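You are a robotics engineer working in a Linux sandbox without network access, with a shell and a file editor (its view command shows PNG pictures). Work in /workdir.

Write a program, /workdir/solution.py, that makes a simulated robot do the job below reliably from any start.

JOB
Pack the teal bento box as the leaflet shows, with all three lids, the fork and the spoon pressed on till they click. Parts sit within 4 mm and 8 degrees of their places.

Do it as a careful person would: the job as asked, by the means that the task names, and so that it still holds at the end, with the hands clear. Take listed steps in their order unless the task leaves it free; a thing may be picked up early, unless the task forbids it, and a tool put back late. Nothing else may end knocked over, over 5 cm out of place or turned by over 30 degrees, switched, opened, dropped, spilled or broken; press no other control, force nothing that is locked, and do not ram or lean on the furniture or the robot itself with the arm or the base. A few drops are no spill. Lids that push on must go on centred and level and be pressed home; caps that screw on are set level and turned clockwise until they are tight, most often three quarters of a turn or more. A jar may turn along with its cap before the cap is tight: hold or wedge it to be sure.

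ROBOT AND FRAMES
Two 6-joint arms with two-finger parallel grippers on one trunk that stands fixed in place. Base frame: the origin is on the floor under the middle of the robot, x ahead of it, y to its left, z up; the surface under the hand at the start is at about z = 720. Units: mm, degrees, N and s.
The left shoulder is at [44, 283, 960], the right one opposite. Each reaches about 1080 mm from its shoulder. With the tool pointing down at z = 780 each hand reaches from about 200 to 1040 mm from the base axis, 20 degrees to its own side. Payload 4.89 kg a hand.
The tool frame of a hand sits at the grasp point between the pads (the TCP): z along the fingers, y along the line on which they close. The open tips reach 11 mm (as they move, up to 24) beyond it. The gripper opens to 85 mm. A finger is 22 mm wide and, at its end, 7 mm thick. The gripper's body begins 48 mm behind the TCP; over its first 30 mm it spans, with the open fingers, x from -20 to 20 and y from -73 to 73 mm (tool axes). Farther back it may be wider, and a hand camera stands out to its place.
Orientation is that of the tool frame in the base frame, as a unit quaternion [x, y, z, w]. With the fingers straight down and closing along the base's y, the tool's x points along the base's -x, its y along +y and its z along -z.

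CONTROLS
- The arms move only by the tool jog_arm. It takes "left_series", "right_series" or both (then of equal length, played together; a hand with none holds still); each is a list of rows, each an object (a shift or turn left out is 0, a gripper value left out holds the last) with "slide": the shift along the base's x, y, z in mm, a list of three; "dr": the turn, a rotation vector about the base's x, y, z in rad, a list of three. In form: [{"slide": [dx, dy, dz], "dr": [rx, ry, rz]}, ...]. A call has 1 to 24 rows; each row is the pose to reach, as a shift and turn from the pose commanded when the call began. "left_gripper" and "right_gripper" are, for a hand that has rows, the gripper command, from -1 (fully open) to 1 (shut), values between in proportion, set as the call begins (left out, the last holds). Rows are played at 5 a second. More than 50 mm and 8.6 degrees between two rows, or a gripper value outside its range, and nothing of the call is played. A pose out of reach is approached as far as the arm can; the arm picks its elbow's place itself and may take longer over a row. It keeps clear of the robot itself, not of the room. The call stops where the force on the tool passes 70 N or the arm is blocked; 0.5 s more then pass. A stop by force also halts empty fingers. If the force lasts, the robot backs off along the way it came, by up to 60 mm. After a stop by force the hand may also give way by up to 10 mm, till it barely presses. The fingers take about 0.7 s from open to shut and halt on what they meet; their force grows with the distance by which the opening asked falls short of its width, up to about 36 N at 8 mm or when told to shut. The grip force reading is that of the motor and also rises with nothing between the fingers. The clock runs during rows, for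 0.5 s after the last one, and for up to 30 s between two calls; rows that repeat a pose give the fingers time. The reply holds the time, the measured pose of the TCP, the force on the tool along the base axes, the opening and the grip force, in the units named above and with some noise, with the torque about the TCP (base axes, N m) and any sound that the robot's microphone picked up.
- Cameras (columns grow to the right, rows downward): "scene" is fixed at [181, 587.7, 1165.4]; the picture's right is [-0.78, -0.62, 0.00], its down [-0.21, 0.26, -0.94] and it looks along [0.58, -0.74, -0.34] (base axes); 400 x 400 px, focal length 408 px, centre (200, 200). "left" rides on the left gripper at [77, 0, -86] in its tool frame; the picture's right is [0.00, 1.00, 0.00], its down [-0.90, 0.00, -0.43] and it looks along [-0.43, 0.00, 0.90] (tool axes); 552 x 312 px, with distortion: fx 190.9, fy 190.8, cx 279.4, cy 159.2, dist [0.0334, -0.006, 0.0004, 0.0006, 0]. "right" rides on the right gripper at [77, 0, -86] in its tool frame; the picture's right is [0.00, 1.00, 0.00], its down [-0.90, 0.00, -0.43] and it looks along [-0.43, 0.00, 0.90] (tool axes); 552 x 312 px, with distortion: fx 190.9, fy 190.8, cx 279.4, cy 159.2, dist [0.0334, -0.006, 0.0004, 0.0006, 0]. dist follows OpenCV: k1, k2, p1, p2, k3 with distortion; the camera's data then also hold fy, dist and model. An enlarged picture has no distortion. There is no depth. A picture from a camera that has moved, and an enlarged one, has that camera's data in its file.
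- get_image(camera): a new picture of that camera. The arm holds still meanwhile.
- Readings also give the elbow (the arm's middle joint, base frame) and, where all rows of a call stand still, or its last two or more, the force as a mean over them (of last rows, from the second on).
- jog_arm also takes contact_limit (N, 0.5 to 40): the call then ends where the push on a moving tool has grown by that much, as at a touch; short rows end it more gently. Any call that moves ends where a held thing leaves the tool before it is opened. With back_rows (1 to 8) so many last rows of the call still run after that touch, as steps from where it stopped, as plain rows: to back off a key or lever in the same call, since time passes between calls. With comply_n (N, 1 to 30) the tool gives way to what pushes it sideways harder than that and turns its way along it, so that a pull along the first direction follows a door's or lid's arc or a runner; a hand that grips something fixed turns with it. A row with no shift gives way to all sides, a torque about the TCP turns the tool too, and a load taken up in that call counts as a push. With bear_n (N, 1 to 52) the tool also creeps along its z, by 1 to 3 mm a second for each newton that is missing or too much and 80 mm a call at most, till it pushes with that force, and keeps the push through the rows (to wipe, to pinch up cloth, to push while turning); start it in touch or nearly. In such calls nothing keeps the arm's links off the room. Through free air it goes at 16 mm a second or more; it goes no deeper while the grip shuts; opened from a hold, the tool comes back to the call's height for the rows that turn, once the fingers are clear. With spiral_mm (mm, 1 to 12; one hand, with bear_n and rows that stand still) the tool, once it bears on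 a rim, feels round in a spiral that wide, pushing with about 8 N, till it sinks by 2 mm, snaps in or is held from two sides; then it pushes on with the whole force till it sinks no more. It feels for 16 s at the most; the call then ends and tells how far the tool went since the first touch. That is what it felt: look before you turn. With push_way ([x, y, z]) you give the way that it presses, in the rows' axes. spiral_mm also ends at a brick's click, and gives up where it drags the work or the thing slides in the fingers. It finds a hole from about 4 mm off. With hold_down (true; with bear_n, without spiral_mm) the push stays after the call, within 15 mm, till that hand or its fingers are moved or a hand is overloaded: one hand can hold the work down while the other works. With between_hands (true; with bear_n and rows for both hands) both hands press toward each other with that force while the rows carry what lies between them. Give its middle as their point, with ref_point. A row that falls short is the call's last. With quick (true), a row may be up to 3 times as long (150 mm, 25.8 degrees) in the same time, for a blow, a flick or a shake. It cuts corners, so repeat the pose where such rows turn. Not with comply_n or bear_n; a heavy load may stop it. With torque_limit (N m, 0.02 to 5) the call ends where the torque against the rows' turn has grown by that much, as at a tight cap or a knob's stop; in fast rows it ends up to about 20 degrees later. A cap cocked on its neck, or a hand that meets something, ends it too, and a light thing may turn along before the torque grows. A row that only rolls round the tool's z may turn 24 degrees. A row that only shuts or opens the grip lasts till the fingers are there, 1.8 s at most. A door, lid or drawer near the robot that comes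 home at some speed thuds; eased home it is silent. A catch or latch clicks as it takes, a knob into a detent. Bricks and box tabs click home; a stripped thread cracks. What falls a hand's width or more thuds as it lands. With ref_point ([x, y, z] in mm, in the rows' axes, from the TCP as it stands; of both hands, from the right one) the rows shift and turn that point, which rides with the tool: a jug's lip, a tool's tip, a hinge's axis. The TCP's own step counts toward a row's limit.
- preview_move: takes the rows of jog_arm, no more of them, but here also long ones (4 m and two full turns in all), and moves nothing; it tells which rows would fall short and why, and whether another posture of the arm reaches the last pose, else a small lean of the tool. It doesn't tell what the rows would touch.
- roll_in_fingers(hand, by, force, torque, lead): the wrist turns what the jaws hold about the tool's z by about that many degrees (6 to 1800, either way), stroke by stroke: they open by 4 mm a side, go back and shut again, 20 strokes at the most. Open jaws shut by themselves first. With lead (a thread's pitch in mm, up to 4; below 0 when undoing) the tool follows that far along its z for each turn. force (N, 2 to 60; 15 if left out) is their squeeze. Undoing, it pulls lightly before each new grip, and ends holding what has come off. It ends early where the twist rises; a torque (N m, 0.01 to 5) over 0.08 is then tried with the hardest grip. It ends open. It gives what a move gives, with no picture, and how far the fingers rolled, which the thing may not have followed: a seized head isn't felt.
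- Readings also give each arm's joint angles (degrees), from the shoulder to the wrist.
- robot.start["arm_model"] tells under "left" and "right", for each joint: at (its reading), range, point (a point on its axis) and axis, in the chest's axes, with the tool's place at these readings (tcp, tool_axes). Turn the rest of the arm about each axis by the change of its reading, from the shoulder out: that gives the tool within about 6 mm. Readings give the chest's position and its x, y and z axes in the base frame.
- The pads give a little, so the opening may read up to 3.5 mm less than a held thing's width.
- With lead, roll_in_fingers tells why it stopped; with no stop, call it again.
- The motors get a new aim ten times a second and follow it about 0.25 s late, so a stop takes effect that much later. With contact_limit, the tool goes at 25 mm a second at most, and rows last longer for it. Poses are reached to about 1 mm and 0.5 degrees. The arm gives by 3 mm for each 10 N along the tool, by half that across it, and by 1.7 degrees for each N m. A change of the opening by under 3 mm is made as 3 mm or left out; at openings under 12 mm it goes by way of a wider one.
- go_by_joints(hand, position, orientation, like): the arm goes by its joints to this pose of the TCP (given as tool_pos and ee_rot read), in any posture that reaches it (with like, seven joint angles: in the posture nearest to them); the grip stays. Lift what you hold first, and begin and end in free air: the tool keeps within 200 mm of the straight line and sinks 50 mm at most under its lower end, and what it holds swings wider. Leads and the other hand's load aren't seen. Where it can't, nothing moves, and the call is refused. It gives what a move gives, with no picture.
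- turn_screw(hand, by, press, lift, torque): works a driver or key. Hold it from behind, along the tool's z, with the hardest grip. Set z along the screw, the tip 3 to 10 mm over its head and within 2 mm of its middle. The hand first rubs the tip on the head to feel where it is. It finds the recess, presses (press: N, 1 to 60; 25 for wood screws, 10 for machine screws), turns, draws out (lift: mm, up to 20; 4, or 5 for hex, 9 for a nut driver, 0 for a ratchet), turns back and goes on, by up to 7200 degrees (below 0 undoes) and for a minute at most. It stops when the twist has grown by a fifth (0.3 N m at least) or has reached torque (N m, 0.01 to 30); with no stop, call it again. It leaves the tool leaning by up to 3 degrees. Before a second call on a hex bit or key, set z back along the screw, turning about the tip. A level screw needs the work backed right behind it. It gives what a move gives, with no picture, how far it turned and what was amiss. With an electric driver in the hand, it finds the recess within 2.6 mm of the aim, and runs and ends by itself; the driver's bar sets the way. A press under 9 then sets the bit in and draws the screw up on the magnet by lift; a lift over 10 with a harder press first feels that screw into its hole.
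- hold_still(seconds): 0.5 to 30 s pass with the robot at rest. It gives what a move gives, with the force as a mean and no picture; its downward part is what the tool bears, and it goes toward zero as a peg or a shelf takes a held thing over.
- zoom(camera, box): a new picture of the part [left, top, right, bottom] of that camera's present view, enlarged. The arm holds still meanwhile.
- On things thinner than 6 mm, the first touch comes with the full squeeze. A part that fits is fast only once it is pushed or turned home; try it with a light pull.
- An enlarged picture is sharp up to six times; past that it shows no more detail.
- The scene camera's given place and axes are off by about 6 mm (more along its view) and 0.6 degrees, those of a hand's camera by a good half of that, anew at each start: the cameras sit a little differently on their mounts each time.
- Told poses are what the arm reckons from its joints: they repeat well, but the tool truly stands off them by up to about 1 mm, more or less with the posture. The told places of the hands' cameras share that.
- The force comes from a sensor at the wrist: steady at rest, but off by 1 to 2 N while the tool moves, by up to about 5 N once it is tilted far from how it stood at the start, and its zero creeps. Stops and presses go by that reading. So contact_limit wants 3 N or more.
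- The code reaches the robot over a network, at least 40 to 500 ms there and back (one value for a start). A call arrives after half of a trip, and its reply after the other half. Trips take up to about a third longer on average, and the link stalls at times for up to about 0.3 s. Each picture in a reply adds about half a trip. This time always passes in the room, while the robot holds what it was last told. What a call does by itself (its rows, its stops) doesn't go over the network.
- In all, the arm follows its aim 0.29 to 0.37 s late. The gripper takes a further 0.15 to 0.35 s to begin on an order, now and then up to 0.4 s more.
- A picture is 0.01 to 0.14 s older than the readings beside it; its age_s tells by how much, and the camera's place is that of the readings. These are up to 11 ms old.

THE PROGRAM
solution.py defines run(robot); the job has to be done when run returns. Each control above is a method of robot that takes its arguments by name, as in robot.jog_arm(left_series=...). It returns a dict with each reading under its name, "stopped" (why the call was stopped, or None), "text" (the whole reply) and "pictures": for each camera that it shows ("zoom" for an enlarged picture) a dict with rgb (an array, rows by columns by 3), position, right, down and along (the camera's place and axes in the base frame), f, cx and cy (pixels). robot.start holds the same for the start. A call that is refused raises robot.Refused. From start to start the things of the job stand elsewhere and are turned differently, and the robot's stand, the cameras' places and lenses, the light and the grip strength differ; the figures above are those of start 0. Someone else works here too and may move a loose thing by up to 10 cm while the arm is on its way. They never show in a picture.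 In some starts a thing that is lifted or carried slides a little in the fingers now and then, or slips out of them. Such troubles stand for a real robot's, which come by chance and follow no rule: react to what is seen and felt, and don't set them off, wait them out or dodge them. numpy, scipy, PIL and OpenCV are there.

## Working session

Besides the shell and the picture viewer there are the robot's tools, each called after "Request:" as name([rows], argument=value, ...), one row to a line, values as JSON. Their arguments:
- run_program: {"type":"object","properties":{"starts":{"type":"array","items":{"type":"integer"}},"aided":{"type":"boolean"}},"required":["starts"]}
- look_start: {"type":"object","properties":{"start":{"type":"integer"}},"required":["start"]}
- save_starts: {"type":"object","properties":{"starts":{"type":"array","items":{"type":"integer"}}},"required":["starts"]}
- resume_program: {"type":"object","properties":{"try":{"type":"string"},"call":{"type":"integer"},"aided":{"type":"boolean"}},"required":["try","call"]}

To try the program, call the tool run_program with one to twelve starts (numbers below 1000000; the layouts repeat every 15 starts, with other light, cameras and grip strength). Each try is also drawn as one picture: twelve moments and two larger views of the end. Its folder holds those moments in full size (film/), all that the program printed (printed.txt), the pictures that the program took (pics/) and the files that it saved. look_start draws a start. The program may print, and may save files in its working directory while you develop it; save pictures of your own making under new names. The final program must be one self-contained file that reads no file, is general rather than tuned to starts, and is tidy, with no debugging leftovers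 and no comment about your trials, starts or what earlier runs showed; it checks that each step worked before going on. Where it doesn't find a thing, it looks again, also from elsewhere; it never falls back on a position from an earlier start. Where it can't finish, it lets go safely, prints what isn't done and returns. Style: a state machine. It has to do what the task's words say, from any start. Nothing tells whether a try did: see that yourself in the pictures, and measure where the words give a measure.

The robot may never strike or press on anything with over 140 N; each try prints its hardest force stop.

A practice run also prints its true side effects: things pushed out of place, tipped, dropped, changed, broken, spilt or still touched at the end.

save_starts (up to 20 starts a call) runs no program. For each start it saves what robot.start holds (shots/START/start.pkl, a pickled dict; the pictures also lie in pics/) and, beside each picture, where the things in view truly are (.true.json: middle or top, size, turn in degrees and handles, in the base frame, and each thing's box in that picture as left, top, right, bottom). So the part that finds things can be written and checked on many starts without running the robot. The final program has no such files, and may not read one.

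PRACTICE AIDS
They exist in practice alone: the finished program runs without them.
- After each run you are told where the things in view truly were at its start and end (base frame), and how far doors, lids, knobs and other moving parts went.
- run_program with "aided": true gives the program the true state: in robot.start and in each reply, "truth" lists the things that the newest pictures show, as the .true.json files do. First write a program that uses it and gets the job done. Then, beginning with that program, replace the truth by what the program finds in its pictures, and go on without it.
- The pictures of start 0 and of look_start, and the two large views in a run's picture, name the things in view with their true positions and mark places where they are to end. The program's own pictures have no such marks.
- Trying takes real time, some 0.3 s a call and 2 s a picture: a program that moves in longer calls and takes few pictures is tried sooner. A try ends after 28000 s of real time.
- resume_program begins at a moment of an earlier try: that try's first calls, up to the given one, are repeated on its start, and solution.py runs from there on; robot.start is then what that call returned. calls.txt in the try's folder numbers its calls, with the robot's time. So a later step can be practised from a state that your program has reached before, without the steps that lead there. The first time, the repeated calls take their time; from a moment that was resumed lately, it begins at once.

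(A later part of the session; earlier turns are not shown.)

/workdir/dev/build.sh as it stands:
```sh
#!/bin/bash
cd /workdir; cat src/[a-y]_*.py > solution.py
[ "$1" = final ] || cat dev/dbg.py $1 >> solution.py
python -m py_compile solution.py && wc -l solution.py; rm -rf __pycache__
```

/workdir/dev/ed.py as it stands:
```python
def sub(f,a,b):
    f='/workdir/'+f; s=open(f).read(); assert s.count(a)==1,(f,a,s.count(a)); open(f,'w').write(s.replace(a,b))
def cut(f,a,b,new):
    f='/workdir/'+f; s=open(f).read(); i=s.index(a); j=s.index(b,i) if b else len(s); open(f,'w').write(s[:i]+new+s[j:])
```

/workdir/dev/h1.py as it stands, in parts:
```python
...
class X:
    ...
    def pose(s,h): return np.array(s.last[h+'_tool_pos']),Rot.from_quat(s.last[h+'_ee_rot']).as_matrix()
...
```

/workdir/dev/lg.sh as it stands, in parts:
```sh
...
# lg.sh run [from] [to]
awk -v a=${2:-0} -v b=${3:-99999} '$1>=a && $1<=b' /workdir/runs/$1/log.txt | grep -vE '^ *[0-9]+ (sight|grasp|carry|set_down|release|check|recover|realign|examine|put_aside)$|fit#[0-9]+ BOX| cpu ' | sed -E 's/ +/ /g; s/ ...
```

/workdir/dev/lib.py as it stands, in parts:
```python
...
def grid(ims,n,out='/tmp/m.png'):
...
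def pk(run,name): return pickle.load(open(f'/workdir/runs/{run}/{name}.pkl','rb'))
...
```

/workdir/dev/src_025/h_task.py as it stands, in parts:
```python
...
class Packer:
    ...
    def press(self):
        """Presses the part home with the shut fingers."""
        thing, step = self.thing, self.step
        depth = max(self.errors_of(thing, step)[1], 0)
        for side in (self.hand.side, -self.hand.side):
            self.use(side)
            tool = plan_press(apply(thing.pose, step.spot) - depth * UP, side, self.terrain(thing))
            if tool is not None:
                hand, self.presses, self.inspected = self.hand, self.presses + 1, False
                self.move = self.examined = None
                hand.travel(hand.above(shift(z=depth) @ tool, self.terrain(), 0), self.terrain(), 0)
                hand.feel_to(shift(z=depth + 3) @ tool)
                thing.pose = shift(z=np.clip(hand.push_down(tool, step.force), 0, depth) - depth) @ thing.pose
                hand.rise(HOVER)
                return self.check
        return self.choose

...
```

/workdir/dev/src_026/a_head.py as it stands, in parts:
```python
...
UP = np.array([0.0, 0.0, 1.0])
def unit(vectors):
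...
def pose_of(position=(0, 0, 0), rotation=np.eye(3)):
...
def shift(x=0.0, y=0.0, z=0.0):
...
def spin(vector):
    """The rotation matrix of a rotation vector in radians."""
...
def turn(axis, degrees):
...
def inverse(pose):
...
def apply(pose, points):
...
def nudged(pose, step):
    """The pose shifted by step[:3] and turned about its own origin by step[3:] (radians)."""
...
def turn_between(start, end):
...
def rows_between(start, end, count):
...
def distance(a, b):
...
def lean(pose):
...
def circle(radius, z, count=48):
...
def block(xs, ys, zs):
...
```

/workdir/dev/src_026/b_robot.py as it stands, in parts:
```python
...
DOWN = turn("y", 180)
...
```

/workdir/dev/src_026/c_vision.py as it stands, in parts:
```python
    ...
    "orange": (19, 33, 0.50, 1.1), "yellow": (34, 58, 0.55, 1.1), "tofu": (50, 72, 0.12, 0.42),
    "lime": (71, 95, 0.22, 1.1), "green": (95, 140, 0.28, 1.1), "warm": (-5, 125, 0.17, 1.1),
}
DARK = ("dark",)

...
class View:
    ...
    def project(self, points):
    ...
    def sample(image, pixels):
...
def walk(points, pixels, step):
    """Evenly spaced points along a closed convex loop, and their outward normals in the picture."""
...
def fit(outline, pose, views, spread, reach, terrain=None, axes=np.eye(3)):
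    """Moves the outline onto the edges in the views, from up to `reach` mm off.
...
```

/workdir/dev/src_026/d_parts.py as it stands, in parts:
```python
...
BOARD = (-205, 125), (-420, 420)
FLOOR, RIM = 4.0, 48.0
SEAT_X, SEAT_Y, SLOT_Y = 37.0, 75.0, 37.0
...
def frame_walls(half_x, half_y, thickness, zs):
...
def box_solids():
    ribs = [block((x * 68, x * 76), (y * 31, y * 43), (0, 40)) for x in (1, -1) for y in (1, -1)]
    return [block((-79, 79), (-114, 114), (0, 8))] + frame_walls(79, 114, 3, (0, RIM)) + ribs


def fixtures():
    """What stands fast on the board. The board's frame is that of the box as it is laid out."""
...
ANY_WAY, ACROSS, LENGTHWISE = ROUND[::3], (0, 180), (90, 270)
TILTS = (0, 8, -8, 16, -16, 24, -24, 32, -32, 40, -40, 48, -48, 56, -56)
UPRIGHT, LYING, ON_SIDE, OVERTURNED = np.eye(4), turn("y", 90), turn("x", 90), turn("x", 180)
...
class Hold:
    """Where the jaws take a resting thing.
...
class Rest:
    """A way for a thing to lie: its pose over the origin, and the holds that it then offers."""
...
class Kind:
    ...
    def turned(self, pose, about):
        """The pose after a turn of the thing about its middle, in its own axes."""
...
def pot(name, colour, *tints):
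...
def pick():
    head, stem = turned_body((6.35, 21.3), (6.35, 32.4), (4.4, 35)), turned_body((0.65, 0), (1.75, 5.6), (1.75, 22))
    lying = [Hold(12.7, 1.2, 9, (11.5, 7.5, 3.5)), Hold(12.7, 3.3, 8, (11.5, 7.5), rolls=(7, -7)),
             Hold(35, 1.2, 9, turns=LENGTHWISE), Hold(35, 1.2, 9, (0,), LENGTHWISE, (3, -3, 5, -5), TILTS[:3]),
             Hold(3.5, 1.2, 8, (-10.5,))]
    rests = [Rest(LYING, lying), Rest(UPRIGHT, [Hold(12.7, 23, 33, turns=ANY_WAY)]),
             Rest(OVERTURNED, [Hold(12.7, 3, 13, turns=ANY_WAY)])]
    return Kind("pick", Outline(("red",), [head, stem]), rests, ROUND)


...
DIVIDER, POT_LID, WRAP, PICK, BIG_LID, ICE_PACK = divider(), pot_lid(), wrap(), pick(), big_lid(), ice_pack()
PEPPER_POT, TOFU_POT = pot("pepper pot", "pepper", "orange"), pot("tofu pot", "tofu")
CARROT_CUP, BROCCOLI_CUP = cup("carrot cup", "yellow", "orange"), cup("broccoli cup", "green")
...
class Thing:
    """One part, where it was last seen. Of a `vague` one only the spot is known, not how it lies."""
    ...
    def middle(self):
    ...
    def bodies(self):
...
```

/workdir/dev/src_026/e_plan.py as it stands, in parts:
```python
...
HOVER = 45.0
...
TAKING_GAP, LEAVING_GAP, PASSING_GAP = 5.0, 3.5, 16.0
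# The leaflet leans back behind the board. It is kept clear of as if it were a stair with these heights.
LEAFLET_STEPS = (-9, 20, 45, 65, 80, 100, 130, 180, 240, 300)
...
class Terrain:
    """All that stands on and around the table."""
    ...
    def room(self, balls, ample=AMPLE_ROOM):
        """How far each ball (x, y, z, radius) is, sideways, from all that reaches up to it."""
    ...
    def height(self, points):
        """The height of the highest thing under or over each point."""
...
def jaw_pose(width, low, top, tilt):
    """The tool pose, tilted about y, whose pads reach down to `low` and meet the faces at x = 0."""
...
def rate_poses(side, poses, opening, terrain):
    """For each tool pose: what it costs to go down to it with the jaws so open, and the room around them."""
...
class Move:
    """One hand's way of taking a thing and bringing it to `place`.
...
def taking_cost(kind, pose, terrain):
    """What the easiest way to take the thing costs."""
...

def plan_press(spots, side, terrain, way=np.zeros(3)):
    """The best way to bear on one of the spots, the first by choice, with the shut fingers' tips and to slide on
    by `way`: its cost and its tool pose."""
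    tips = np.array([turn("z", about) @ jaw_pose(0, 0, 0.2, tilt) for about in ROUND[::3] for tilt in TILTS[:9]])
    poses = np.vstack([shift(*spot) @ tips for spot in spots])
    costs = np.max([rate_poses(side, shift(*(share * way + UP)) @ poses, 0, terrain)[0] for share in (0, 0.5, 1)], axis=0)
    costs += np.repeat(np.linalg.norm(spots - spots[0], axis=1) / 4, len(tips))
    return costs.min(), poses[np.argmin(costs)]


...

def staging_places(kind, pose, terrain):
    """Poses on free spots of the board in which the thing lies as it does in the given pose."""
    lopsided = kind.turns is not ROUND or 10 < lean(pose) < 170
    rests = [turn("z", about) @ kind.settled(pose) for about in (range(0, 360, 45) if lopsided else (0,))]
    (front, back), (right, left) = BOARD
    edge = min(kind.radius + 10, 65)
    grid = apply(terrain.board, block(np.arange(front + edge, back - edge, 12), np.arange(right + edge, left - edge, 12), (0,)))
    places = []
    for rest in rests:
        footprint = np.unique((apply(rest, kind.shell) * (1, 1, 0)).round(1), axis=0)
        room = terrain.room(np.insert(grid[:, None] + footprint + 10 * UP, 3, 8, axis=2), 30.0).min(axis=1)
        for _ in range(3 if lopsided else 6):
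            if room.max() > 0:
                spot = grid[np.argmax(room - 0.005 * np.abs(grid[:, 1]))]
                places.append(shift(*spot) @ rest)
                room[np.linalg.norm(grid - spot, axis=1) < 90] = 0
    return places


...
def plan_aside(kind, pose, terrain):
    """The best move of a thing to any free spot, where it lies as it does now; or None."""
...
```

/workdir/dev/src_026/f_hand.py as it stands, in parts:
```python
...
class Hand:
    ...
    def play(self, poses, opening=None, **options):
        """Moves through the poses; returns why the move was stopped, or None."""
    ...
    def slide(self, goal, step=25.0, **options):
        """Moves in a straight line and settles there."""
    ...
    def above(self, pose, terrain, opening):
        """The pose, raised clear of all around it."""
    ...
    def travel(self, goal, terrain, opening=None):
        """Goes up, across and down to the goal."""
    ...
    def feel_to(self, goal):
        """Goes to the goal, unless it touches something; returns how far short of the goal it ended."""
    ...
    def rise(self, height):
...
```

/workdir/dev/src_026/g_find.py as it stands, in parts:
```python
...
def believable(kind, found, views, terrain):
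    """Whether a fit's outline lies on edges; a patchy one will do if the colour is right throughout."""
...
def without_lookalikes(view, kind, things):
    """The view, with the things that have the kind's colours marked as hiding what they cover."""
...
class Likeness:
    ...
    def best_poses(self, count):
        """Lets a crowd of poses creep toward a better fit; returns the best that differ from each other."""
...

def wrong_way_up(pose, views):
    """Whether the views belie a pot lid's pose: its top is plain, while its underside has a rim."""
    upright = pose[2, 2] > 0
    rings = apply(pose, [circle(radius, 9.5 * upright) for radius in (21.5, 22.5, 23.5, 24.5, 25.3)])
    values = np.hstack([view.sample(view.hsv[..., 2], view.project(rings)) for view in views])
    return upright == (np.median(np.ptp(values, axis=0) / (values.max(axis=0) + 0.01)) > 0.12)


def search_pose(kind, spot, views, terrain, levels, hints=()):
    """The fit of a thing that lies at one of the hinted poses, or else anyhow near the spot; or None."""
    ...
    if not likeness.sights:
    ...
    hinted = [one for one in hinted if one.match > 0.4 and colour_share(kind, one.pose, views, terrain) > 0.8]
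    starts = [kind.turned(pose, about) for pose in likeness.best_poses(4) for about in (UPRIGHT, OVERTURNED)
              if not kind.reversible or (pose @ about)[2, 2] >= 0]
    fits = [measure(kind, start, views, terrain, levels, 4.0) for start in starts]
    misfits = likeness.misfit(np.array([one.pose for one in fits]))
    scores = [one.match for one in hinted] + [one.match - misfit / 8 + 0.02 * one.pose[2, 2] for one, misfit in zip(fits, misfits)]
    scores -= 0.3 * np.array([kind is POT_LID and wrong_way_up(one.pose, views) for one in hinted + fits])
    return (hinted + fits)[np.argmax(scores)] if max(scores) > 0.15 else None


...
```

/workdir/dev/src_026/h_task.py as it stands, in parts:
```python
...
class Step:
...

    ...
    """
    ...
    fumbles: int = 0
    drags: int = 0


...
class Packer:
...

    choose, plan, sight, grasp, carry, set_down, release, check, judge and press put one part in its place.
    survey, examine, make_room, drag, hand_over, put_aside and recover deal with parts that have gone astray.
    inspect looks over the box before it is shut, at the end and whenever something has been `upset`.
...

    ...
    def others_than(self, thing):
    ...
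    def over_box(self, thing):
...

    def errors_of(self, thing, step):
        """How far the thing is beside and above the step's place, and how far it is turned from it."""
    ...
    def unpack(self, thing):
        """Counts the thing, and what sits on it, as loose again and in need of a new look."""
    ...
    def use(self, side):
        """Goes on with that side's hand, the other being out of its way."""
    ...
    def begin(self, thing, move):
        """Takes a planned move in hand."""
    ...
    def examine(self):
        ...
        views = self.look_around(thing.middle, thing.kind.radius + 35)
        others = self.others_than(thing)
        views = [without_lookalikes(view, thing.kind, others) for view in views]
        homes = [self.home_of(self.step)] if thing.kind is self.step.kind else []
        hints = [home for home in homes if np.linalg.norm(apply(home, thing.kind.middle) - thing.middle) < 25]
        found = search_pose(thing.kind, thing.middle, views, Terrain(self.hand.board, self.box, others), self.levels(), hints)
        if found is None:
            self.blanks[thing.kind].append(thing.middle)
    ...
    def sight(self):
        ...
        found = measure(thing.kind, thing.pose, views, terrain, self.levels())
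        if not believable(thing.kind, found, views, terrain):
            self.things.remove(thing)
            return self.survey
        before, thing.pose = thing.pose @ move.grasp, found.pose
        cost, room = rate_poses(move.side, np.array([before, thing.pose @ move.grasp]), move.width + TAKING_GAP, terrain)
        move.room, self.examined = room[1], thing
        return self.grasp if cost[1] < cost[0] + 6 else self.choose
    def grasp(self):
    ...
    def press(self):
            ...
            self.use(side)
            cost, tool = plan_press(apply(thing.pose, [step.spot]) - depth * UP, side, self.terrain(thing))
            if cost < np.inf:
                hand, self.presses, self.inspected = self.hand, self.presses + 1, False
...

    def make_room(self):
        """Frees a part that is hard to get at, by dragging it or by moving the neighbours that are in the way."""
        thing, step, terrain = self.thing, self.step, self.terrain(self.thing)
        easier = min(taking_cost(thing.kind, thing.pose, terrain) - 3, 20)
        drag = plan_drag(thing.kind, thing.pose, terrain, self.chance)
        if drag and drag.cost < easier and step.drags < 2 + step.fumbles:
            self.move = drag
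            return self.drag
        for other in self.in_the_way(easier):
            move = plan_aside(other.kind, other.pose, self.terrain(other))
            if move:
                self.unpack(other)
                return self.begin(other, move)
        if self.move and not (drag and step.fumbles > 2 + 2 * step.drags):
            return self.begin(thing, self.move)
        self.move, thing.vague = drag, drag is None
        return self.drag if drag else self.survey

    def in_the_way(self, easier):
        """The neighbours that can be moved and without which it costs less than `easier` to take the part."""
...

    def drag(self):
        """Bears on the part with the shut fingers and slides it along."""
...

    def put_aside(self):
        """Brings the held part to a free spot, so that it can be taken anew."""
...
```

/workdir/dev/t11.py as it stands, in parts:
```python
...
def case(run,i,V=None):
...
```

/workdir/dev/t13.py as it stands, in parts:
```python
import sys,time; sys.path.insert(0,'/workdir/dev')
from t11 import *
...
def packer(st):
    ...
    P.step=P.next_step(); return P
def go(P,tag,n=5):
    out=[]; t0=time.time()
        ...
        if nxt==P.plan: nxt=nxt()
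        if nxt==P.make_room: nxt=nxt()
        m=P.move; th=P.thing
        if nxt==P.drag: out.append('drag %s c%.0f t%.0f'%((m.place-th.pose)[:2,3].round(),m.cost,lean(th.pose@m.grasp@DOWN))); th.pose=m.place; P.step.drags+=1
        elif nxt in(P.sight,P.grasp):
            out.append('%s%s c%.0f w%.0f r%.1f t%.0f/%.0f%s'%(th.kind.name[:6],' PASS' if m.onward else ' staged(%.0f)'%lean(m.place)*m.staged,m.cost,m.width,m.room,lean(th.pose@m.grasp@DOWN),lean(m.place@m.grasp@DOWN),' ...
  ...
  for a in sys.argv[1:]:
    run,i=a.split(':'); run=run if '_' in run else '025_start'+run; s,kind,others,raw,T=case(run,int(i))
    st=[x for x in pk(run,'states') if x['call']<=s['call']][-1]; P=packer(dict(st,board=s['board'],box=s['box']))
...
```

```bash
cd /workdir && python - <<'E'
import sys; sys.path.insert(0,'/workdir/dev')
from ed import *
sub('src/c_vision.py','''    "lime": (71, 95, 0.22, 1.1), "green": (95, 140, 0.28, 1.1), "warm": (-5, 125, 0.17, 1.1),
''','''    "lime": (71, 95, 0.22, 1.1), "green": (95, 140, 0.28, 1.1), "warm": (-5, 125, 0.17, 1.1),
    "sage": (72, 148, 0.16, 0.40),
''')
sub('src/d_parts.py','pot("tofu pot", "tofu")','pot("tofu pot", "tofu", "sage")')
sub('src/d_parts.py','''    return [block((-79, 79), (-114, 114), (0, 8))] + frame''','''    return [block((-79, 79), (-114, 114), (0, FLOOR + 2.5))] + frame''')
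cut('src/g_find.py','def wrong_way_up','def search_pose','''def wrong_way_up(kind, pose, views):
    """Whether the views belie a pot lid's pose: its top is plain, while its underside has a rim."""
    if kind is not POT_LID or abs(pose[2, 2]) < 0.4:
        return False
    upright = pose[2, 2] > 0
    rings = apply(pose, [circle(radius, 9.5 * upright) for radius in (21.5, 22.5, 23.5, 24.5, 25.3)])
    values = np.hstack([view.sample(view.hsv[..., 2], view.project(rings)) for view in views])
    return upright == (np.median(np.ptp(values, axis=0) / (values.max(axis=0) + 0.01)) > 0.15)


''')
sub('src/g_find.py','''    starts = [kind.turned(pose, about) for pose in likeness.best_poses(4) for about in (UPRIGHT, OVERTURNED)
              if not kind.reversible or (pose @ about)[2, 2] >= 0]
''','''    flips = [UPRIGHT, OVERTURNED] + [turn("z", 180), turn("y", 180)] * (kind is BIG_LID)
    starts = [kind.turned(pose, flip) for pose in likeness.best_poses(4) for flip in flips
              if not (kind.reversible or kind is BIG_LID) or (pose @ flip)[2, 2] >= 0]
''')
sub('src/g_find.py','''0.3 * np.array([kind is POT_LID and wrong_way_up(one.pose, views) for one in hinted + fits])''','''0.6 * np.array([wrong_way_up(kind, one.pose, views) for one in hinted + fits])''')
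sub('src/h_task.py','''        if not believable(thing.kind, found, views, terrain):
            self.things.remove(thing)
            return self.survey
''','''        if not believable(thing.kind, found, views, terrain):
            self.things.remove(thing)
            return self.survey
        if wrong_way_up(thing.kind, found.pose, views):
            return self.examine
''')
cut('src/e_plan.py','def plan_press','def staging_places','''def fingertips(turns):
    """Tool poses, turned and tilted, in which the tips of the shut fingers touch the origin."""
    return np.array([turn("z", about) @ jaw_pose(0, 0, 0.2, tilt) for about in turns for tilt in TILTS[:9]])


def plan_press(spot, side, terrain):
    """The best tool pose to bear on the spot with the shut fingers, or None."""
    tools = shift(*spot) @ fingertips(ANY_WAY)
    costs = rate_poses(side, shift(z=1) @ tools, 0, terrain)[0]
    return tools[np.argmin(costs)] if costs.min() < np.inf else None


def room_around(kind, poses, terrain):
    """How far each point of the thing is from the neighbours, in each of the poses."""
    points = kind.skin @ np.swapaxes(poses[..., :3, :3], -1, -2) + poses[..., None, :3, 3]
    points[..., 2] = np.maximum(points[..., 2], points[..., 2].min() + 6)
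    return terrain.room(np.insert(points, 3, 1, axis=-1), 45.0)


def pushed(kind, pose, contact, step, count):
    """The poses that a thing slides through while a point of it is pushed on, step by step."""
    spread = np.var(apply(pose, kind.skin)[:, :2], axis=0).sum()
    poses = [pose]
    for number in range(count):
        point = contact + number * step
        arm = (point - apply(poses[-1], kind.middle)) * (1, 1, 0)
        about = spin(np.cross(arm, step) / (spread + arm @ arm))
        poses.append(pose_of(point + step, about) @ shift(*-point) @ poses[-1])
    return poses


def plan_stroke(frame, length, terrain, crowded):
    """The best hand and tool pose to come down at the frame, in the crowded terrain, and go on along its x; or None."""
    tools = frame @ fingertips([square + askew for square in (0, 90, 180, 270) for askew in (0, 15, -15)])
    strokes = []
    for side in (1, -1):
        costs = rate_poses(side, tools, 0, crowded)[0]
        for along in np.linspace(length, 0, 4, endpoint=False) if costs.min() < 40 else ():
            costs = np.maximum(costs, rate_poses(side, shift(*(along * frame[:3, 0])) @ tools, 0, terrain)[0])
        strokes.append((costs.min(), side, tools[np.argmin(costs)]))
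    cost, side, tool = min(strokes, key=lambda stroke: stroke[0])
    return (side, tool) if cost < 40 else None


def plan_push(kind, pose, terrain, crowded, chance):
    """The best move in which the shut fingers push the thing into the open, or None. `crowded` includes the thing.

    It costs what it will then cost to take the thing. By `chance` it is not the same move each time.
    """
    points = apply(pose, kind.skin)
    rim = points[ConvexHull(points[:, :2]).vertices]
    low, high = points[:, 2].min(), points[:, 2].max()
    options = []
    for (contact, outward), askew in product(zip(*walk(rim, rim[:, :2], kind.radius / 6)), (0, 25, -25)):
        frame = shift(*contact[:2]) @ turn("z", math.degrees(math.atan2(*-outward[::-1])) + askew) @ shift(-RUN_UP)
        ground = max(low, terrain.height(apply(frame, block((-6, 6, RUN_UP), (-6, 6), (0,)))).max())
        if ground > high - 2:
            continue
        poses = np.array(pushed(kind, pose, contact, PUSH_STEP * frame[:3, 0], 9))
        rooms = room_around(kind, poses, terrain)
        overlaps = np.maximum.accumulate(np.sum(rooms < 0, axis=1))
        ends = (inverse(terrain.board) @ poses @ shift(*kind.middle))[:, :2, 3]
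        astray = np.abs(ends - np.clip(ends, *np.transpose(BOARD))).max(axis=1)
        gains = rooms.mean(axis=1) - astray / 4 - [math.degrees(np.linalg.norm(turn_between(pose, one))) ** 2 / 400 for one in poses]
        options += [(gains[count] + chance.normal(0, 0.7), shift(z=ground + min((high - ground) / 4, 4)) @ frame, count, poses[count])
                    for count in (2, 4, 6, 9) if overlaps[count] <= overlaps[0] + 2 and astray[count] <= max(astray[0], 25)]
    moves = []
    for _, frame, count, end in sorted(options, key=lambda option: -option[0])[:80]:
        length = RUN_UP - 9 + count * PUSH_STEP
        stroke = len(moves) < 12 and plan_stroke(frame, length, terrain, crowded)
        if stroke:
            moves.append(Move(taking_cost(kind, end, terrain), stroke[0], inverse(pose) @ stroke[1], 0, 0,
                              shift(*(length * frame[:3, 0])) @ pose))
    return min(moves, key=lambda move: round(min(move.cost, 60) / 3), default=None)


''')
sub('src/e_plan.py','''# The leaflet leans back''','''# A push begins this far from a thing, and is reckoned in steps of this length.
RUN_UP, PUSH_STEP = 18.0, 7.0
# The leaflet leans back''')
sub('src/h_task.py','''            cost, tool = plan_press(apply(thing.pose, [step.spot]) - depth * UP, side, self.terrain(thing))
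            if cost < np.inf:''','''            tool = plan_press(apply(thing.pose, step.spot) - depth * UP, side, self.terrain(thing))
            if tool is not None:''')
cut('src/h_task.py','    def make_room','    def in_the_way','''    def make_room(self):
        """Frees a part that is hard to get at, by pushing it or by moving the neighbours that are in the way."""
        thing, step, terrain = self.thing, self.step, self.terrain(self.thing)
        easier = min(taking_cost(thing.kind, thing.pose, terrain) - 3, 20)
        push = plan_push(thing.kind, thing.pose, terrain, self.terrain(), self.chance)
        if push and push.cost < easier and step.pushes < 2 + step.fumbles:
            self.move = push
            return self.push
        for other in self.in_the_way(easier):
            move = plan_aside(other.kind, other.pose, self.terrain(other))
            if move:
                self.unpack(other)
                return self.begin(other, move)
        if self.move and not (push and step.fumbles > 2 + 2 * step.pushes):
            return self.begin(thing, self.move)
        self.move, thing.vague = push, push is None
        return self.push if push else self.survey

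''')
cut('src/h_task.py','    def drag','    def put_aside','''    def push(self):
        """Comes down beside the part with the shut fingers and pushes it along."""
        self.use(self.move.side)
        hand, thing, terrain = self.hand, self.thing, self.terrain()
        tool, way = thing.pose @ self.move.grasp, (self.move.place - thing.pose)[:3, 3]
        self.step.pushes += 1
        self.examined, self.inspected, self.upset, thing.vague = None, False, True, True
        hand.travel(hand.above(tool, terrain, 0), terrain, 0)
        if hand.feel_to(tool) < 3:
            start = hand.pose
            hand.play(rows_between(start, shift(*way) @ start, 12), contact_limit=8)
            thing.pose = shift(*(max(distance(start, hand.pose) - RUN_UP / 2, 0) * unit(way))) @ thing.pose
            hand.slide(shift(*(-3 * unit(way))) @ hand.pose)
        hand.rise(HOVER)
        return self.examine

''')
sub('src/h_task.py','    drags: int = 0','    pushes: int = 0')
sub('src/h_task.py','make_room, drag, hand_over','make_room, push, hand_over')
E
grep -n -i "drag" dev/dbg.py dev/t13.py dev/lg.sh | cut -c1-220; sed -n 90,140p dev/dbg.py | cut -c1-260
```

```text
dev/dbg.py:93:        if name=='make_room' and nxt==self.drag: m=self.move; _p('  DRAG',self.thing.kind.name,'LR'[m.side<0],'cost %.1f'%m.cost,'way',(m.place-self.thing.pose)[:3,3],'from',self.thing.middle,'tilt %.0f'%le
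dev/dbg.py:105:for _n in ('seek_box calibrate_cameras survey choose sight grasp carry set_down release press check recover finish inspect make_room put_aside examine judge hand_over realign plan drag').split():
dev/t13.py:19:        if nxt==P.drag: out.append('drag %s c%.0f t%.0f'%((m.place-th.pose)[:2,3].round(),m.cost,lean(th.pose@m.grasp@DOWN))); th.pose=m.place; P.step.drags+=1
        if name=='calibrate_cameras':
            for h in self.hands.values(): _p(h.name,h.mount[:3],np.degrees(h.mount[3:6]),100*h.mount[6:],h.board[:3,3],heading(h.board))
        
        if name=='make_room' and nxt==self.drag: m=self.move; _p('  DRAG',self.thing.kind.name,'LR'[m.side<0],'cost %.1f'%m.cost,'way',(m.place-self.thing.pose)[:3,3],'from',self.thing.middle,'tilt %.0f'%lean(self.thing.pose@m.grasp@DOWN))
        if name=='release': _p('  left at',_desc(self.move.place,self.thing.pose))
        if name=='judge': _p('  judged',self.thing.kind.name,np.array(self.errors_of(self.thing,self.step)) if self.thing.kind is self.step.kind else '',self.thing.packed,'->',nxt.__name__)
        if name=='examine':
            th=self.thing; T=[t for t in self.robot.last.get('truth') or _shots[-1]['truth'] or [] if 'centre' in t]; T=sorted(T,key=lambda t:np.linalg.norm(t['centre']-th.middle)+100*(th.kind.name.split()[-1] not in t['name']))
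            _p('  examined',th.kind.name,nxt.__name__,th.middle,'lean %.0f'%lean(th.pose),'TRUE',*([T[0][k] for k in('name','centre','tilt','yaw')] if T else ''))
        if name in('make_room','put_aside','recover'): _p('  ->',nxt and nxt.__name__,self.thing and self.thing.kind.name)
        if name in('inspect','realign'): _p('  box',_desc(self.hand.board,self.box))
        if name=='inspect': _p('  undone',[s.name for s in self.steps if s.thing is None][:3])
        if _S.get('stop') and _S['stop'](self,name): return None
        return nxt
    g.__name__=name; setattr(Packer,name,g)
for _n in ('seek_box calibrate_cameras survey choose sight grasp carry set_down release press check recover finish inspect make_room put_aside examine judge hand_over realign plan drag').split():
    if hasattr(Packer,_n): _wrap(_n)
_run=run
def run(robot):
    np.set_printoptions(precision=1,suppress=True,linewidth=200)
    _S['r']=spy=_Spy(robot); import os; _p(os.getcwd())
    try: _run(spy)
    finally: _pk.dump(_shots,open('shots.pkl','wb')); _pk.dump(_fits,open('fits.pkl','wb')); _pk.dump(_searches,open('searches.pkl','wb')); _pk.dump(_states,open('states.pkl','wb')); _log.close()
```

```bash
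cd /workdir && sed -i 's/self.drag/self.push/; s/DRAG/PUSH/; s/plan drag/plan push/' dev/dbg.py && python - <<'E'
import sys; sys.path.insert(0,'/workdir/dev')
from ed import *
cut('dev/t13.py',"        if nxt==P.drag","        elif nxt in","""        if nxt==P.push:
            end=next(p for c,p in ENDS[1:] if c==m.cost); out.append('push %s -> %s %.0fdeg c%.0f t%.0f'%((m.place-th.pose)[:2,3].round(),(apply(end,th.kind.middle)-th.middle)[:2].round(),np.degrees(turn_between(th.pose,end)[2]),m.cost,lean(th.pose@m.grasp@DOWN))); th.pose=end; P.step.pushes+=1
""")
sub('dev/t13.py',"        if nxt==P.make_room: nxt=nxt()","        if nxt==P.make_room: ENDS.clear(); nxt=nxt()")
sub('dev/t13.py',"def go(","""import lib; ENDS=[]; _tc=lib.taking_cost
def _tc2(k,p,t): c=_tc(k,p,t); ENDS.append((c,p)); return c
lib.taking_cost=_tc2
def go(""")
sub('dev/t13.py',"'025_start'+run","'026_start'+run")
E
dev/build.sh dev/x_drop.py; python - <<'E'
import sys; sys.path.insert(0,'/workdir/dev')
from lib import *
for n in (202,209,204,205,206,207,210): print(n,[(i,s['kind'][:4],s['call']) for i,s in enumerate(pk('026_start%d'%n,'searches'))][:16])
E
```

```text
2335 solution.py
202 [(0, 'DIVI', 90), (1, 'DIVI', 138), (2, 'DIVI', 151), (3, 'DIVI', 186), (4, 'DIVI', 211), (5, 'DIVI', 225), (6, 'DIVI', 239), (7, 'DIVI', 253), (8, 'DIVI', 267), (9, 'DIVI', 281), (10, 'DIVI', 295), (11, 'DIVI', 309), (12, 'DIVI', 323)]
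209 [(0, 'DIVI', 84), (1, 'DIVI', 131), (2, 'DIVI', 173), (3, 'DIVI', 186), (4, 'DIVI', 199), (5, 'DIVI', 212), (6, 'DIVI', 225), (7, 'DIVI', 238), (8, 'DIVI', 251), (9, 'DIVI', 267), (10, 'DIVI', 283), (11, 'DIVI', 297), (12, 'DIVI', 310), (13, 'DIVI', 323), (14, 'DIVI', 336)]
204 [(0, 'TOFU', 150), (1, 'POT_', 214), (2, 'POT_', 289), (3, 'WRAP', 388), (4, 'WRAP', 450), (5, 'PICK', 514), (6, 'PICK', 539), (7, 'PICK', 577), (8, 'PICK', 607), (9, 'PICK', 633), (10, 'PICK', 660), (11, 'PICK', 690)]
205 [(0, 'DIVI', 116), (1, 'PEPP', 168), (2, 'TOFU', 270), (3, 'TOFU', 297), (4, 'TOFU', 323), (5, 'TOFU', 353), (6, 'TOFU', 382), (7, 'TOFU', 409), (8, 'TOFU', 434), (9, 'TOFU', 464), (10, 'TOFU', 493), (11, 'TOFU', 522), (12, 'TOFU', 550), (13, 'TOFU', 580)]
206 [(0, 'DIVI', 108), (1, 'PEPP', 175), (2, 'TOFU', 225), (3, 'PICK', 420), (4, 'SPOO', 587), (5, 'SPOO', 608), (6, 'SPOO', 621), (7, 'SPOO', 634), (8, 'SPOO', 647), (9, 'SPOO', 660), (10, 'SPOO', 673), (11, 'SPOO', 686), (12, 'SPOO', 699), (13, 'SPOO', 712), (14, 'SPOO', 725), (15, 'SPOO', 738)]
207 [(0, 'DIVI', 83), (1, 'CARR', 275), (2, 'BROC', 363), (3, 'PICK', 486), (4, 'PICK', 511), (5, 'PICK', 524), (6, 'BIG_', 604), (7, 'BIG_', 629), (8, 'BIG_', 655), (9, 'BIG_', 681), (10, 'BIG_', 707), (11, 'BIG_', 733), (12, 'ICE_', 808)]
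210 [(0, 'POT_', 168), (1, 'POT_', 189), (2, 'POT_', 210), (3, 'POT_', 231)]
```

```bash
cd /workdir && (timeout 560 python dev/t13.py 202:0 202:3 202:12 209:1 209:14 204:5 204:7 > /tmp/a.txt 2>&1 &  timeout 560 python dev/t13.py 205:2 205:8 206:4 206:12 207:6 207:11 210:2 210:3 > /tmp/b.txt 2>&1; wait; cat /tmp/a.txt /tmp/b.txt | cut -c1-420)
```

```text
202:0 divider e1.9 lean 37/38 m1.00 0s divide c10 w3 r14.0 t31/32 | OK
202:3 divider e1.6 lean 42/43 m1.00 0s divide c14 w3 r3.5 t44/16 | OK
202:12 divider e1.3 lean 90/90 m0.99 4s push [23. -0.] -> [14. -1.] -1deg cinf t8 | survey
209:1 divider e0.6 lean 90/90 m0.86 0s divide c3 w3 r14.0 t0/0 | OK
209:14 divider e1.0 lean 90/90 m0.80 6s push [ -1. -72.] -> [  2. -63.] 2deg cinf t8 | push [  1. -51.] -> [  2. -42.] 1deg c4 t8 | divide PASS c12 w36 r11.2 t8/44 | OK
204:5 pick e0.9 lean 115/115 m0.93 13s survey
204:7 pick e0.5 lean 90/88 m0.96 22s push [ 1. 23.] -> [3. 5.] -35deg cinf t8 | survey
205:2 tofu pot e1.1 lean 172/173 m0.80 7s tofu p staged(90) c11 w43 r11.3 t39/50 | tofu p staged(0) c17 w47 r14.0 t40/50 | tofu p c5 w47 r14.0 t0/0 | OK
205:8 tofu pot e1.1 lean 174/173 m0.82 6s tofu p staged(90) c11 w43 r13.3 t37/50 | tofu p staged(0) c17 w47 r14.0 t40/50 | tofu p c5 w47 r14.0 t0/0 | OK
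206:4 spoon e1.6 lean 0/0 m0.95 46s push [-36.   7.] -> [-10.   7.] -19deg cinf t8 | push [-20.  11.] -> [-4.  5.] -9deg cinf t8 | push [ 14. -18.] -> [ 2. -6.] 10deg cinf t8 | push [ 37. -35.] -> [ 11. -22.] 29deg cinf t8 | push [-71.  10.] -> [-30.  14.] -43deg c10 t8
206:12 spoon e1.9 lean 0/0 m0.87 11s push [-14. -71.] -> [  9. -54.] 21deg c11 t8 | spoon staged(0) c19 w13 r3.8 t16/16 | spoon c9 w13 r14.0 t0/0 | OK
207:6 big lid e0.5 lean 15/15 m0.94 10s survey
207:11 big lid e0.9 lean 0/0 m0.93 0s big li c3 w12 r14.0 t0/0 | OK
210:2 pot lid e0.6 lean 61/61 m0.84 7s push [-18.  33.] -> [-15.  23.] 8deg c2 t8 | pot li staged(0) c26 w54 r13.7 t3/58 | pot li c7 w54 r14.0 t0/0 | OK
210:3 pot lid e0.4 lean 180/180 m0.58 11s pot li staged(180) c3 w54 r14.0 t0/0 | pot li c8 w54 r14.0 t8/8 | OK
```

```bash
cd /workdir && sed -i "s/'025_start'+run/'026_start'+run/" /tmp/d1.py && cat > /tmp/d4.py <<'E'
import sys; sys.path.insert(0,'/tmp')
from d1 import *
import matplotlib; matplotlib.use('Agg')
E
python -c "import matplotlib" 2>&1; cat > dev/t14.py <<'E'
import sys; sys.path.insert(0,'/workdir/dev')
from t13 import *
def load(a):
    run,i=a.split(':'); run=run if '_' in run else '026_start'+run; s,kind,others,raw,T=case(run,int(i))
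    st=[x for x in pk(run,'states') if x['call']<=s['call']][-1]; P=packer(dict(st,board=s['board'],box=s['box']))
    views=[without_lookalikes(v,kind,others) for v in raw]
    r=search_pose(kind,s['spot'],views,Terrain(s['board'],s['box'],others),s['levels'],s['hints'])
    P.things=[t for t in P.things if not t.vague and (t.kind is not kind or np.linalg.norm(t.middle-T['centre'])>15)]+[Thing(kind,r.pose)]; P.inspected=True
    return P,P.things[-1],raw
def plan_view(P,th,R=130):
    c=th.middle; im=np.full((360,360,3),255,'u1'); px=lambda p:np.int32(np.round((c[[1,0]]-p[...,[1,0]])*180/R+180))
    for b in [apply(P.box,b) for b in box_solids()+fixtures()]: cv2.polylines(im,[cv2.convexHull(px(b))],True,(160,120,0))
    cv2.polylines(im,[cv2.convexHull(px(apply(P.hand.board,block(*BOARD,(0,)))))],True,(180,180,180))
    for t in P.things:
        for b in t.bodies(): cv2.polylines(im,[cv2.convexHull(px(b))],True,(0,0,255) if t is th else (0,0,0))
    return im
if __name__=='__main__':
    ims=[]
    for a in sys.argv[1:]:
        P,th,raw=load(a); ims.append(plan_view(P,th)); 
        print(a,P.step.name,th.middle,'taking',taking_cost(th.kind,th.pose,P.terrain(th)),[ (t.kind.name,t.middle.round()) for t in P.things if t is not th and t.kind is th.kind])
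    grid(ims,4)
E
python dev/t14.py 202:12 204:7 207:6 206:4
```

```text
Traceback (most recent call last):
  File "<string>", line 1, in <module>
    import matplotlib
ModuleNotFoundError: No module named 'matplotlib'
202:12 left divider [911.18   2.3  729.1 ] taking inf [('divider', array([ 896., -167.,  751.]))]
204:7 back wrap's pick [911.32  67.69 738.9 ] taking inf [('pick', array([691., 143., 736.]))]
207:6 big lid [ 815.32 -189.64  779.17] taking inf [('big lid', array([ 815., -184.,  756.]))]
206:4 spoon [ 808.84 -165.11  733.52] taking inf []
```

View /tmp/m.png

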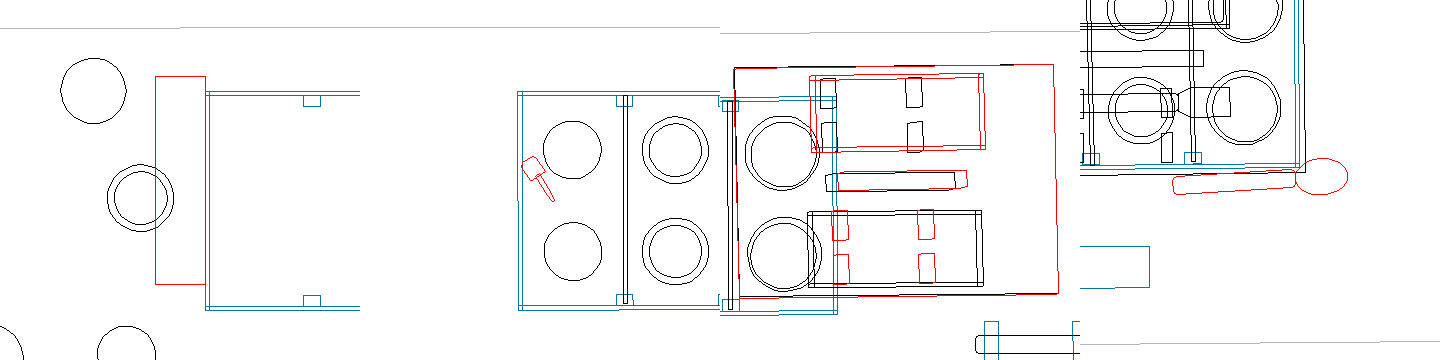

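```bash
cd /workdir && python - <<'E'
import sys; sys.path.insert(0,'/workdir/dev')
from ed import *
sub('src/d_parts.py','Hold(3.5, 1.2, 8, (-10.5,))]','Hold(3.5, 3.3, 8, (-10.5, -13))]')
sub('src/h_task.py','''        others = self.others_than(thing)
        views = [without_lookalikes(view, thing.kind, others) for view in views]
''','''        others = self.others_than(thing)
        for other in others:
            if not other.packed and np.linalg.norm(other.middle - thing.middle) < thing.kind.radius + 35:
                self.follow(other, views)
        views = [without_lookalikes(view, thing.kind, others) for view in views]
''')
sub('src/h_task.py','''    def errors_of(self''','''    def follow(self, thing, views):
        """Finds out whether a loose thing has been nudged."""
        terrain = self.terrain(thing, self.thing)
        found = fit(thing.kind.outline, thing.pose, views, (10, 10, 0, 0, 0, 10), 12, terrain)
        if found.match > 0.6 and found.shown > 0.5:
            thing.pose = found.pose

    def errors_of(self''')
cut('src/h_task.py','    def make_room','    def push(self','''    def make_room(self):
        """Frees a part that is hard to get at, by pushing it or by moving the neighbours that are in the way."""
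        thing, step, terrain = self.thing, self.step, self.terrain(self.thing)
        easier = min(taking_cost(thing.kind, thing.pose, terrain) - 3, 20)
        push = plan_push(thing.kind, thing.pose, terrain, self.terrain(), self.chance)
        if push and push.cost < easier and step.pushes < 2 + step.fumbles:
            self.move = push
            return self.push
        for other in self.in_the_way(easier) or ([] if self.move else self.neighbours(25)):
            move = plan_aside(other.kind, other.pose, self.terrain(other))
            if move:
                self.unpack(other)
                return self.begin(other, move)
        if self.move and not (push and step.fumbles > 2 + 2 * step.pushes):
            return self.begin(thing, self.move)
        self.move, thing.vague = push, push is None
        return self.push if push else self.survey

    def neighbours(self, reach):
        """The things within reach of the part that can be moved, the nearest first."""
        thing = self.thing
        fast = [step.base.thing for step in self.steps if step.base and step.thing]
        fast += [step.thing for step in self.steps if step.clicks or step.kind is DIVIDER]
        gaps = {other: cdist(apply(thing.pose, thing.kind.skin), apply(other.pose, other.kind.skin)).min()
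                for other in self.others_than(thing) if other not in fast and (self.over_box(thing) or not other.packed)}
        return sorted((other for other in gaps if gaps[other] < reach), key=gaps.get)

    def in_the_way(self, easier):
        """The neighbours without which it costs less than `easier` to take the part."""
        def cost_without(others):
            return taking_cost(self.thing.kind, self.thing.pose, self.terrain(self.thing, *others))

        near = self.neighbours(60)
        for other in near[::-1]:
            rest = [one for one in near if one is not other]
            near = rest if cost_without(rest) < easier else near
        return near if cost_without(near) < easier else []

''')
sub('dev/t13.py',"""np.linalg.norm(t.middle-T['centre'])>15)""","""np.linalg.norm(t.middle-T['centre'])>30)""")
sub('dev/t13.py',"def go(P,tag,n=5)","def go(P,tag,n=7)")
sub('dev/t13.py',"""P.inspected=True
    go(""","""P.inspected=True; P.thing=P.things[-1]
    for o in P.things[:-1]:
        if not o.packed and np.linalg.norm(o.middle-P.thing.middle)<kind.radius+35: a0=o.middle; P.follow(o,raw); print('  follow',o.kind.name,o.middle-a0)
    go(""")
E
dev/build.sh dev/x_drop.py; (timeout 560 python dev/t13.py 202:12 204:5  > /tmp/a.txt 2>&1 &  timeout 560 python dev/t13.py 204:7 207:6 > /tmp/b.txt 2>&1; wait; cat /tmp/a.txt /tmp/b.txt | cut -c1-520)
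```

```text
2349 solution.py
  follow carrot cup [ 0.6  10.47  0.  ]
  follow pepper pot [0.62 0.48 0.  ]
202:12 divider e1.3 lean 90/90 m0.99 9s carrot staged(0) c3 w48 r14.0 t13/16 | pepper staged(0) c5 w47 r14.0 t24/24 | push [23. -0.] -> [14. -1.] -1deg cinf t8 | survey
204:5 pick e0.9 lean 115/115 m0.93 25s wrap staged(0) c8 w42 r3.3 t16/16 | push [-18.  15.] -> [-7.  0.] -40deg cinf t8 | wrap staged(0) c5 w42 r5.2 t0/0 | push [-22.   6.] -> [-14.   2.] 5deg cinf t16 | survey
204:7 pick e0.5 lean 90/88 m0.96 25s wrap staged(0) c8 w42 r3.3 t16/16 | wrap staged(0) c5 w42 r5.2 t0/0 | push [-9. 21.] -> [-3.  3.] -39deg cinf t16 | survey
  follow fork [ 0.08 -0.38  0.  ]
207:6 big lid e0.5 lean 15/15 m0.94 0s big li c3 w12 r14.0 t7/8 | OK
```

```bash
cd /workdir && python - <<'E'
import sys; sys.path.insert(0,'/workdir/dev')
from ed import *
sub('src/d_parts.py','''    return [block((-79, 79), (-114, 114), (0, FLOOR + 2.5))] + frame_walls(79, 114, 3, (0, RIM)) + ribs''',
'''    seats = [circle(26, 7, 10) + (x, y, 0) for x in (SEAT_X, -SEAT_X) for y in (SEAT_Y, 0, -SEAT_Y)]
    return [block((-79, 79), (-114, 114), (0, FLOOR))] + frame_walls(79, 114, 3, (0, RIM)) + ribs + seats''')
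cut('src/d_parts.py','    lying = [Hold(12.7','    rests = [Rest(LYING, lying)','''    lying = [Hold(12.7, 1.2, 9, (11.5, 7.5, 3.5)), Hold(12.7, 3.8, 8, (11.5, 7.5), rolls=(0, 8, -8)),
             Hold(35, 1.2, 9, turns=LENGTHWISE), Hold(35, 3.8, 9, (0,), LENGTHWISE, (0, 3, -3, 5.5, -5.5), TILTS[:5]),
             Hold(3.5, 3.8, 8, (-10.5, -13))]
''')
cut('src/e_plan.py','def fingertips','def room_around','''@cache
def fingertips(turns, rolls=(0,)):
    """Tool poses, turned, tilted and rolled, in which the tips of the shut fingers stand on the origin."""
    return np.array([shift(z=7 * abs(math.sin(math.radians(roll)))) @ turn("z", about) @ turn("x", roll) @ jaw_pose(0, 0, 0.2, tilt)
                     for about, tilt, roll in product(turns, TILTS[:9], rolls)])


def plan_press(spot, side, terrain):
    """The best tool pose to bear on the spot with the shut fingers, or None."""
    tools = shift(*spot) @ fingertips(ANY_WAY)
    costs = rate_poses(side, shift(z=1) @ tools, 0, terrain)[0]
    return tools[np.argmin(costs)] if costs.min() < np.inf else None


''')
cut('src/e_plan.py','def plan_stroke','def plan_push','''def plan_stroke(frame, length, terrain, crowded):
    """The best hand and tool pose to come down at the frame, in the crowded terrain, and go on along its x; or None."""
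    strokes = []
    for side in (1, -1):
        tools, costs = frame @ fingertips((0, 90, 180, 270), (0, 12, -12, 24, -24)), 0
        for along in np.linspace(0, length, 5):
            if len(tools):
                costs = np.maximum(costs, rate_poses(side, shift(*(along * frame[:3, 0])) @ tools, 0, terrain if along else crowded)[0])
                tools, costs = tools[costs < 40], costs[costs < 40]
        strokes += [(cost, side, tool) for cost, tool in zip(costs, tools)]
    return min(strokes, key=lambda stroke: stroke[0])[1:] if strokes else None


''')
sub('src/e_plan.py','''        gains = rooms.mean(axis=1) - astray / 4 - [math.degrees(np.linalg.norm(turn_between(pose, one))) ** 2 / 400 for one in poses]
''','''        swings = np.array([np.linalg.norm(turn_between(pose, one)) for one in poses])
        gains = (rooms.mean(axis=1) + np.percentile(rooms, 75, axis=1)) / 2 - astray / 4 - 6 * swings ** 2
''')
E
dev/build.sh dev/x_drop.py; (timeout 570 python dev/t13.py 202:12 204:5 206:4 > /tmp/a.txt 2>&1 &  timeout 570 python dev/t13.py 204:7 209:14 025_start201:-1 025_start202:-1 025_start209:-1 > /tmp/b.txt 2>&1; wait; cat /tmp/a.txt /tmp/b.txt | grep -v follow| cut -c1-520)
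```

```text
2353 solution.py
202:12 divider e1.3 lean 90/90 m0.99 17s carrot staged(0) c3 w48 r14.0 t13/16 | pepper staged(0) c5 w47 r14.0 t24/24 | push [-67.  27.] -> [-52.   0.] 19deg cinf t34 | push [19. 69.] -> [26. 27.] -27deg c18 t39 | pepper staged(0) c3 w47 r14.0 t0/0 | divide PASS c18 w36 r6.9 t32/47 | OK
204:5 pick e0.9 lean 115/115 m0.93 31s wrap staged(0) c8 w42 r3.3 t16/16 | push [-18.  15.] -> [-7.  0.] -40deg cinf t20 | wrap staged(0) c5 w42 r5.2 t0/0 | push [-72.  -2.] -> [-44. -16.] 85deg c4 t33 | pick staged(90) c7 w13 r10.7 t1/24 | wrap c7 w42 r14.0 t16/16 | OK
206:4 spoon e1.6 lean 0/0 m0.95 49s push [-41.  30.] -> [-13.  26.] -22deg cinf t25 | push [ 16. -17.] -> [ 2. -6.] 10deg cinf t8 | push [-7. 22.] -> [-2. 13.] -3deg cinf t25 | push [ 18. -15.] -> [ 4. -6.] 10deg cinf t14 | push [  1. -72.] -> [ -3. -63.] -4deg c19 t33 | spoon staged(0) c26 w13 r1.2 t16/16 | spoon c9 w13 r14.0 t0/0 | OK
204:7 pick e0.5 lean 90/88 m0.96 39s wrap staged(0) c8 w42 r3.3 t16/16 | wrap staged(0) c5 w42 r5.2 t0/0 | push [-15.  17.] -> [-6.  3.] -42deg cinf t14 | push [-22.   8.] -> [-13.   0.] 14deg cinf t25 | push [-23.  -2.] -> [-14.   1.] -7deg c32 t39 | pick staged(90) c33 w35 r0.8 t8/1 | wrap c7 w42 r14.0 t16/16 | OK
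209:14 divider e1.0 lean 90/90 m0.80 6s ice pa staged(0) c3 w46 r14.0 t1/0 | push [ -3. -51.] -> [ -5. -42.] -2deg c9 t14 | divide PASS c17 w36 r8.5 t32/45 | OK
025_start201:-1 ice pack e0.7 lean 0/0 m0.91 5s push [-72.   6.] -> [-43.  19.] -29deg c2 t25 | ice pa c8 w46 r12.7 t16/16 | OK
025_start202:-1 pick e1.0 lean 90/88 m0.98 19s survey
025_start209:-1 spoon e1.4 lean 0/0 m0.96 32s push [-29.  23.] -> [-9. 19.] -14deg cinf t29 | push [  3. -23.] -> [ -1. -13.] -3deg cinf t25 | push [  2. -23.] -> [ -1. -13.] -3deg c21 t29 | spoon staged(0) c32 w13 r1.5 t48/48 | spoon c9 w13 r14.0 t0/0 | OK
```

```bash
cd /workdir && sed -i 's/>15)\]/>30)]/' dev/t14.py; python dev/t14.py 025_start202:-1 025_start209:-1; for s in 211 203 207; do grep -B12 "did not get hold" runs/026_start$s/log.txt | grep -E "=====|!!|examined| [lr] \{" | sed -E 's/ +/ /g; s/ TRUE [a-z ]+/ T/; s/\{.contact_limit.: ([0-9.]+)\}/cl\1/' | cut -c1-140; done
```

```text
025_start202:-1 front wrap's pick [811.52 -58.27 735.45] taking inf [('pick', array([935., -54., 755.]))]
025_start209:-1 spoon [704.33 -63.8  734.05] taking inf []
 107 examined divider judge [859.8 109.3 744.4] lean 31 T[860.0, 111.0, 744.0] 33 -91.0
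 117 ===== left divider try 3 R cost 5.7 w 3 room 7.4 tilt 31 0 [860.5 110.5 744.8]
 120 r cl6 [860.2 97. 785.5] F [ 1.5 1.3 -0.4] w 15.5 0.0 stopped in row 6 : 
 120 !! Blocked('the fingers did not get hold of the divider')
 179 examined divider judge [859.8 109.4 744.3] lean 33 T[860.0, 111.0, 744.0] 35 -92.0
 189 ===== left divider try 6 R cost 5.9 w 3 room 7.1 tilt 33 0 [860.5 110.6 744.8]
 192 r cl6 [860.2 97.1 785. ] F [ 1.6 1.3 -0.5] w 14.8 0.0 stopped in row 7 : 
 192 !! Blocked('the fingers did not get hold of the divider')
 221 examined divider judge [859.7 109.8 743.5] lean 36 T[860.0, 111.0, 744.0] 38 -92.0
 231 ===== left divider try 8 R cost 6.7 w 3 room 6.1 tilt 36 0 [860.4 111. 743.9]
 234 r cl6 [860.4 96.6 783.8] F [ 1.8 2. -1. ] w 14.0 0.1 stopped in row 7 : 
 234 !! Blocked('the fingers did not get hold of the divider')
 285 r {} [825.8 -93.4 814.1] F [ 0. -0.3 -0.3] w 54.9 0.0 
 290 ===== tofu pot try 1 L cost 9.0 w 47 room 11.5 tilt 23 24 [935.2 249.5 737.4]
 294 ===== tofu pot try 2 L cost 11.5 w 47 room 8.8 tilt 27 32 [934.6 250.2 738.8]
 296 l cl6 [940.3 255.3 769.7] F [-0.3 0.6 2.4] w 61.1 0.0 stopped in row 10 : 
 296 !! Blocked('the fingers did not get hold of the tofu pot')
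 449 ===== front wrap's pick try 1 L cost 17.7 staged w 35 room 8.7 tilt 8 2 [ 695.3 -130.1 733.9]
 455 l cl6 [ 692.2 -130.2 754.7] F [0.9 0.1 0.5] w 48.4 0.0 
 456 l {} [ 692.3 -129.8 754.4] F [0.5 0.1 0.2] w 34.4 1.8 stopped in row 4 : the held thing left the tool
 457 l {} [ 691.9 -129.6 755.6] F [0.3 0.5 3.5] w 28.8 0.0 stopped in row 2 : the held thing left the tool
 458 l {} [ 692. -129.8 755.3] F [0.4 0.9 0.9] w 40.3 0.0 
 458 !! Blocked('the fingers did not get hold of the pick')
```

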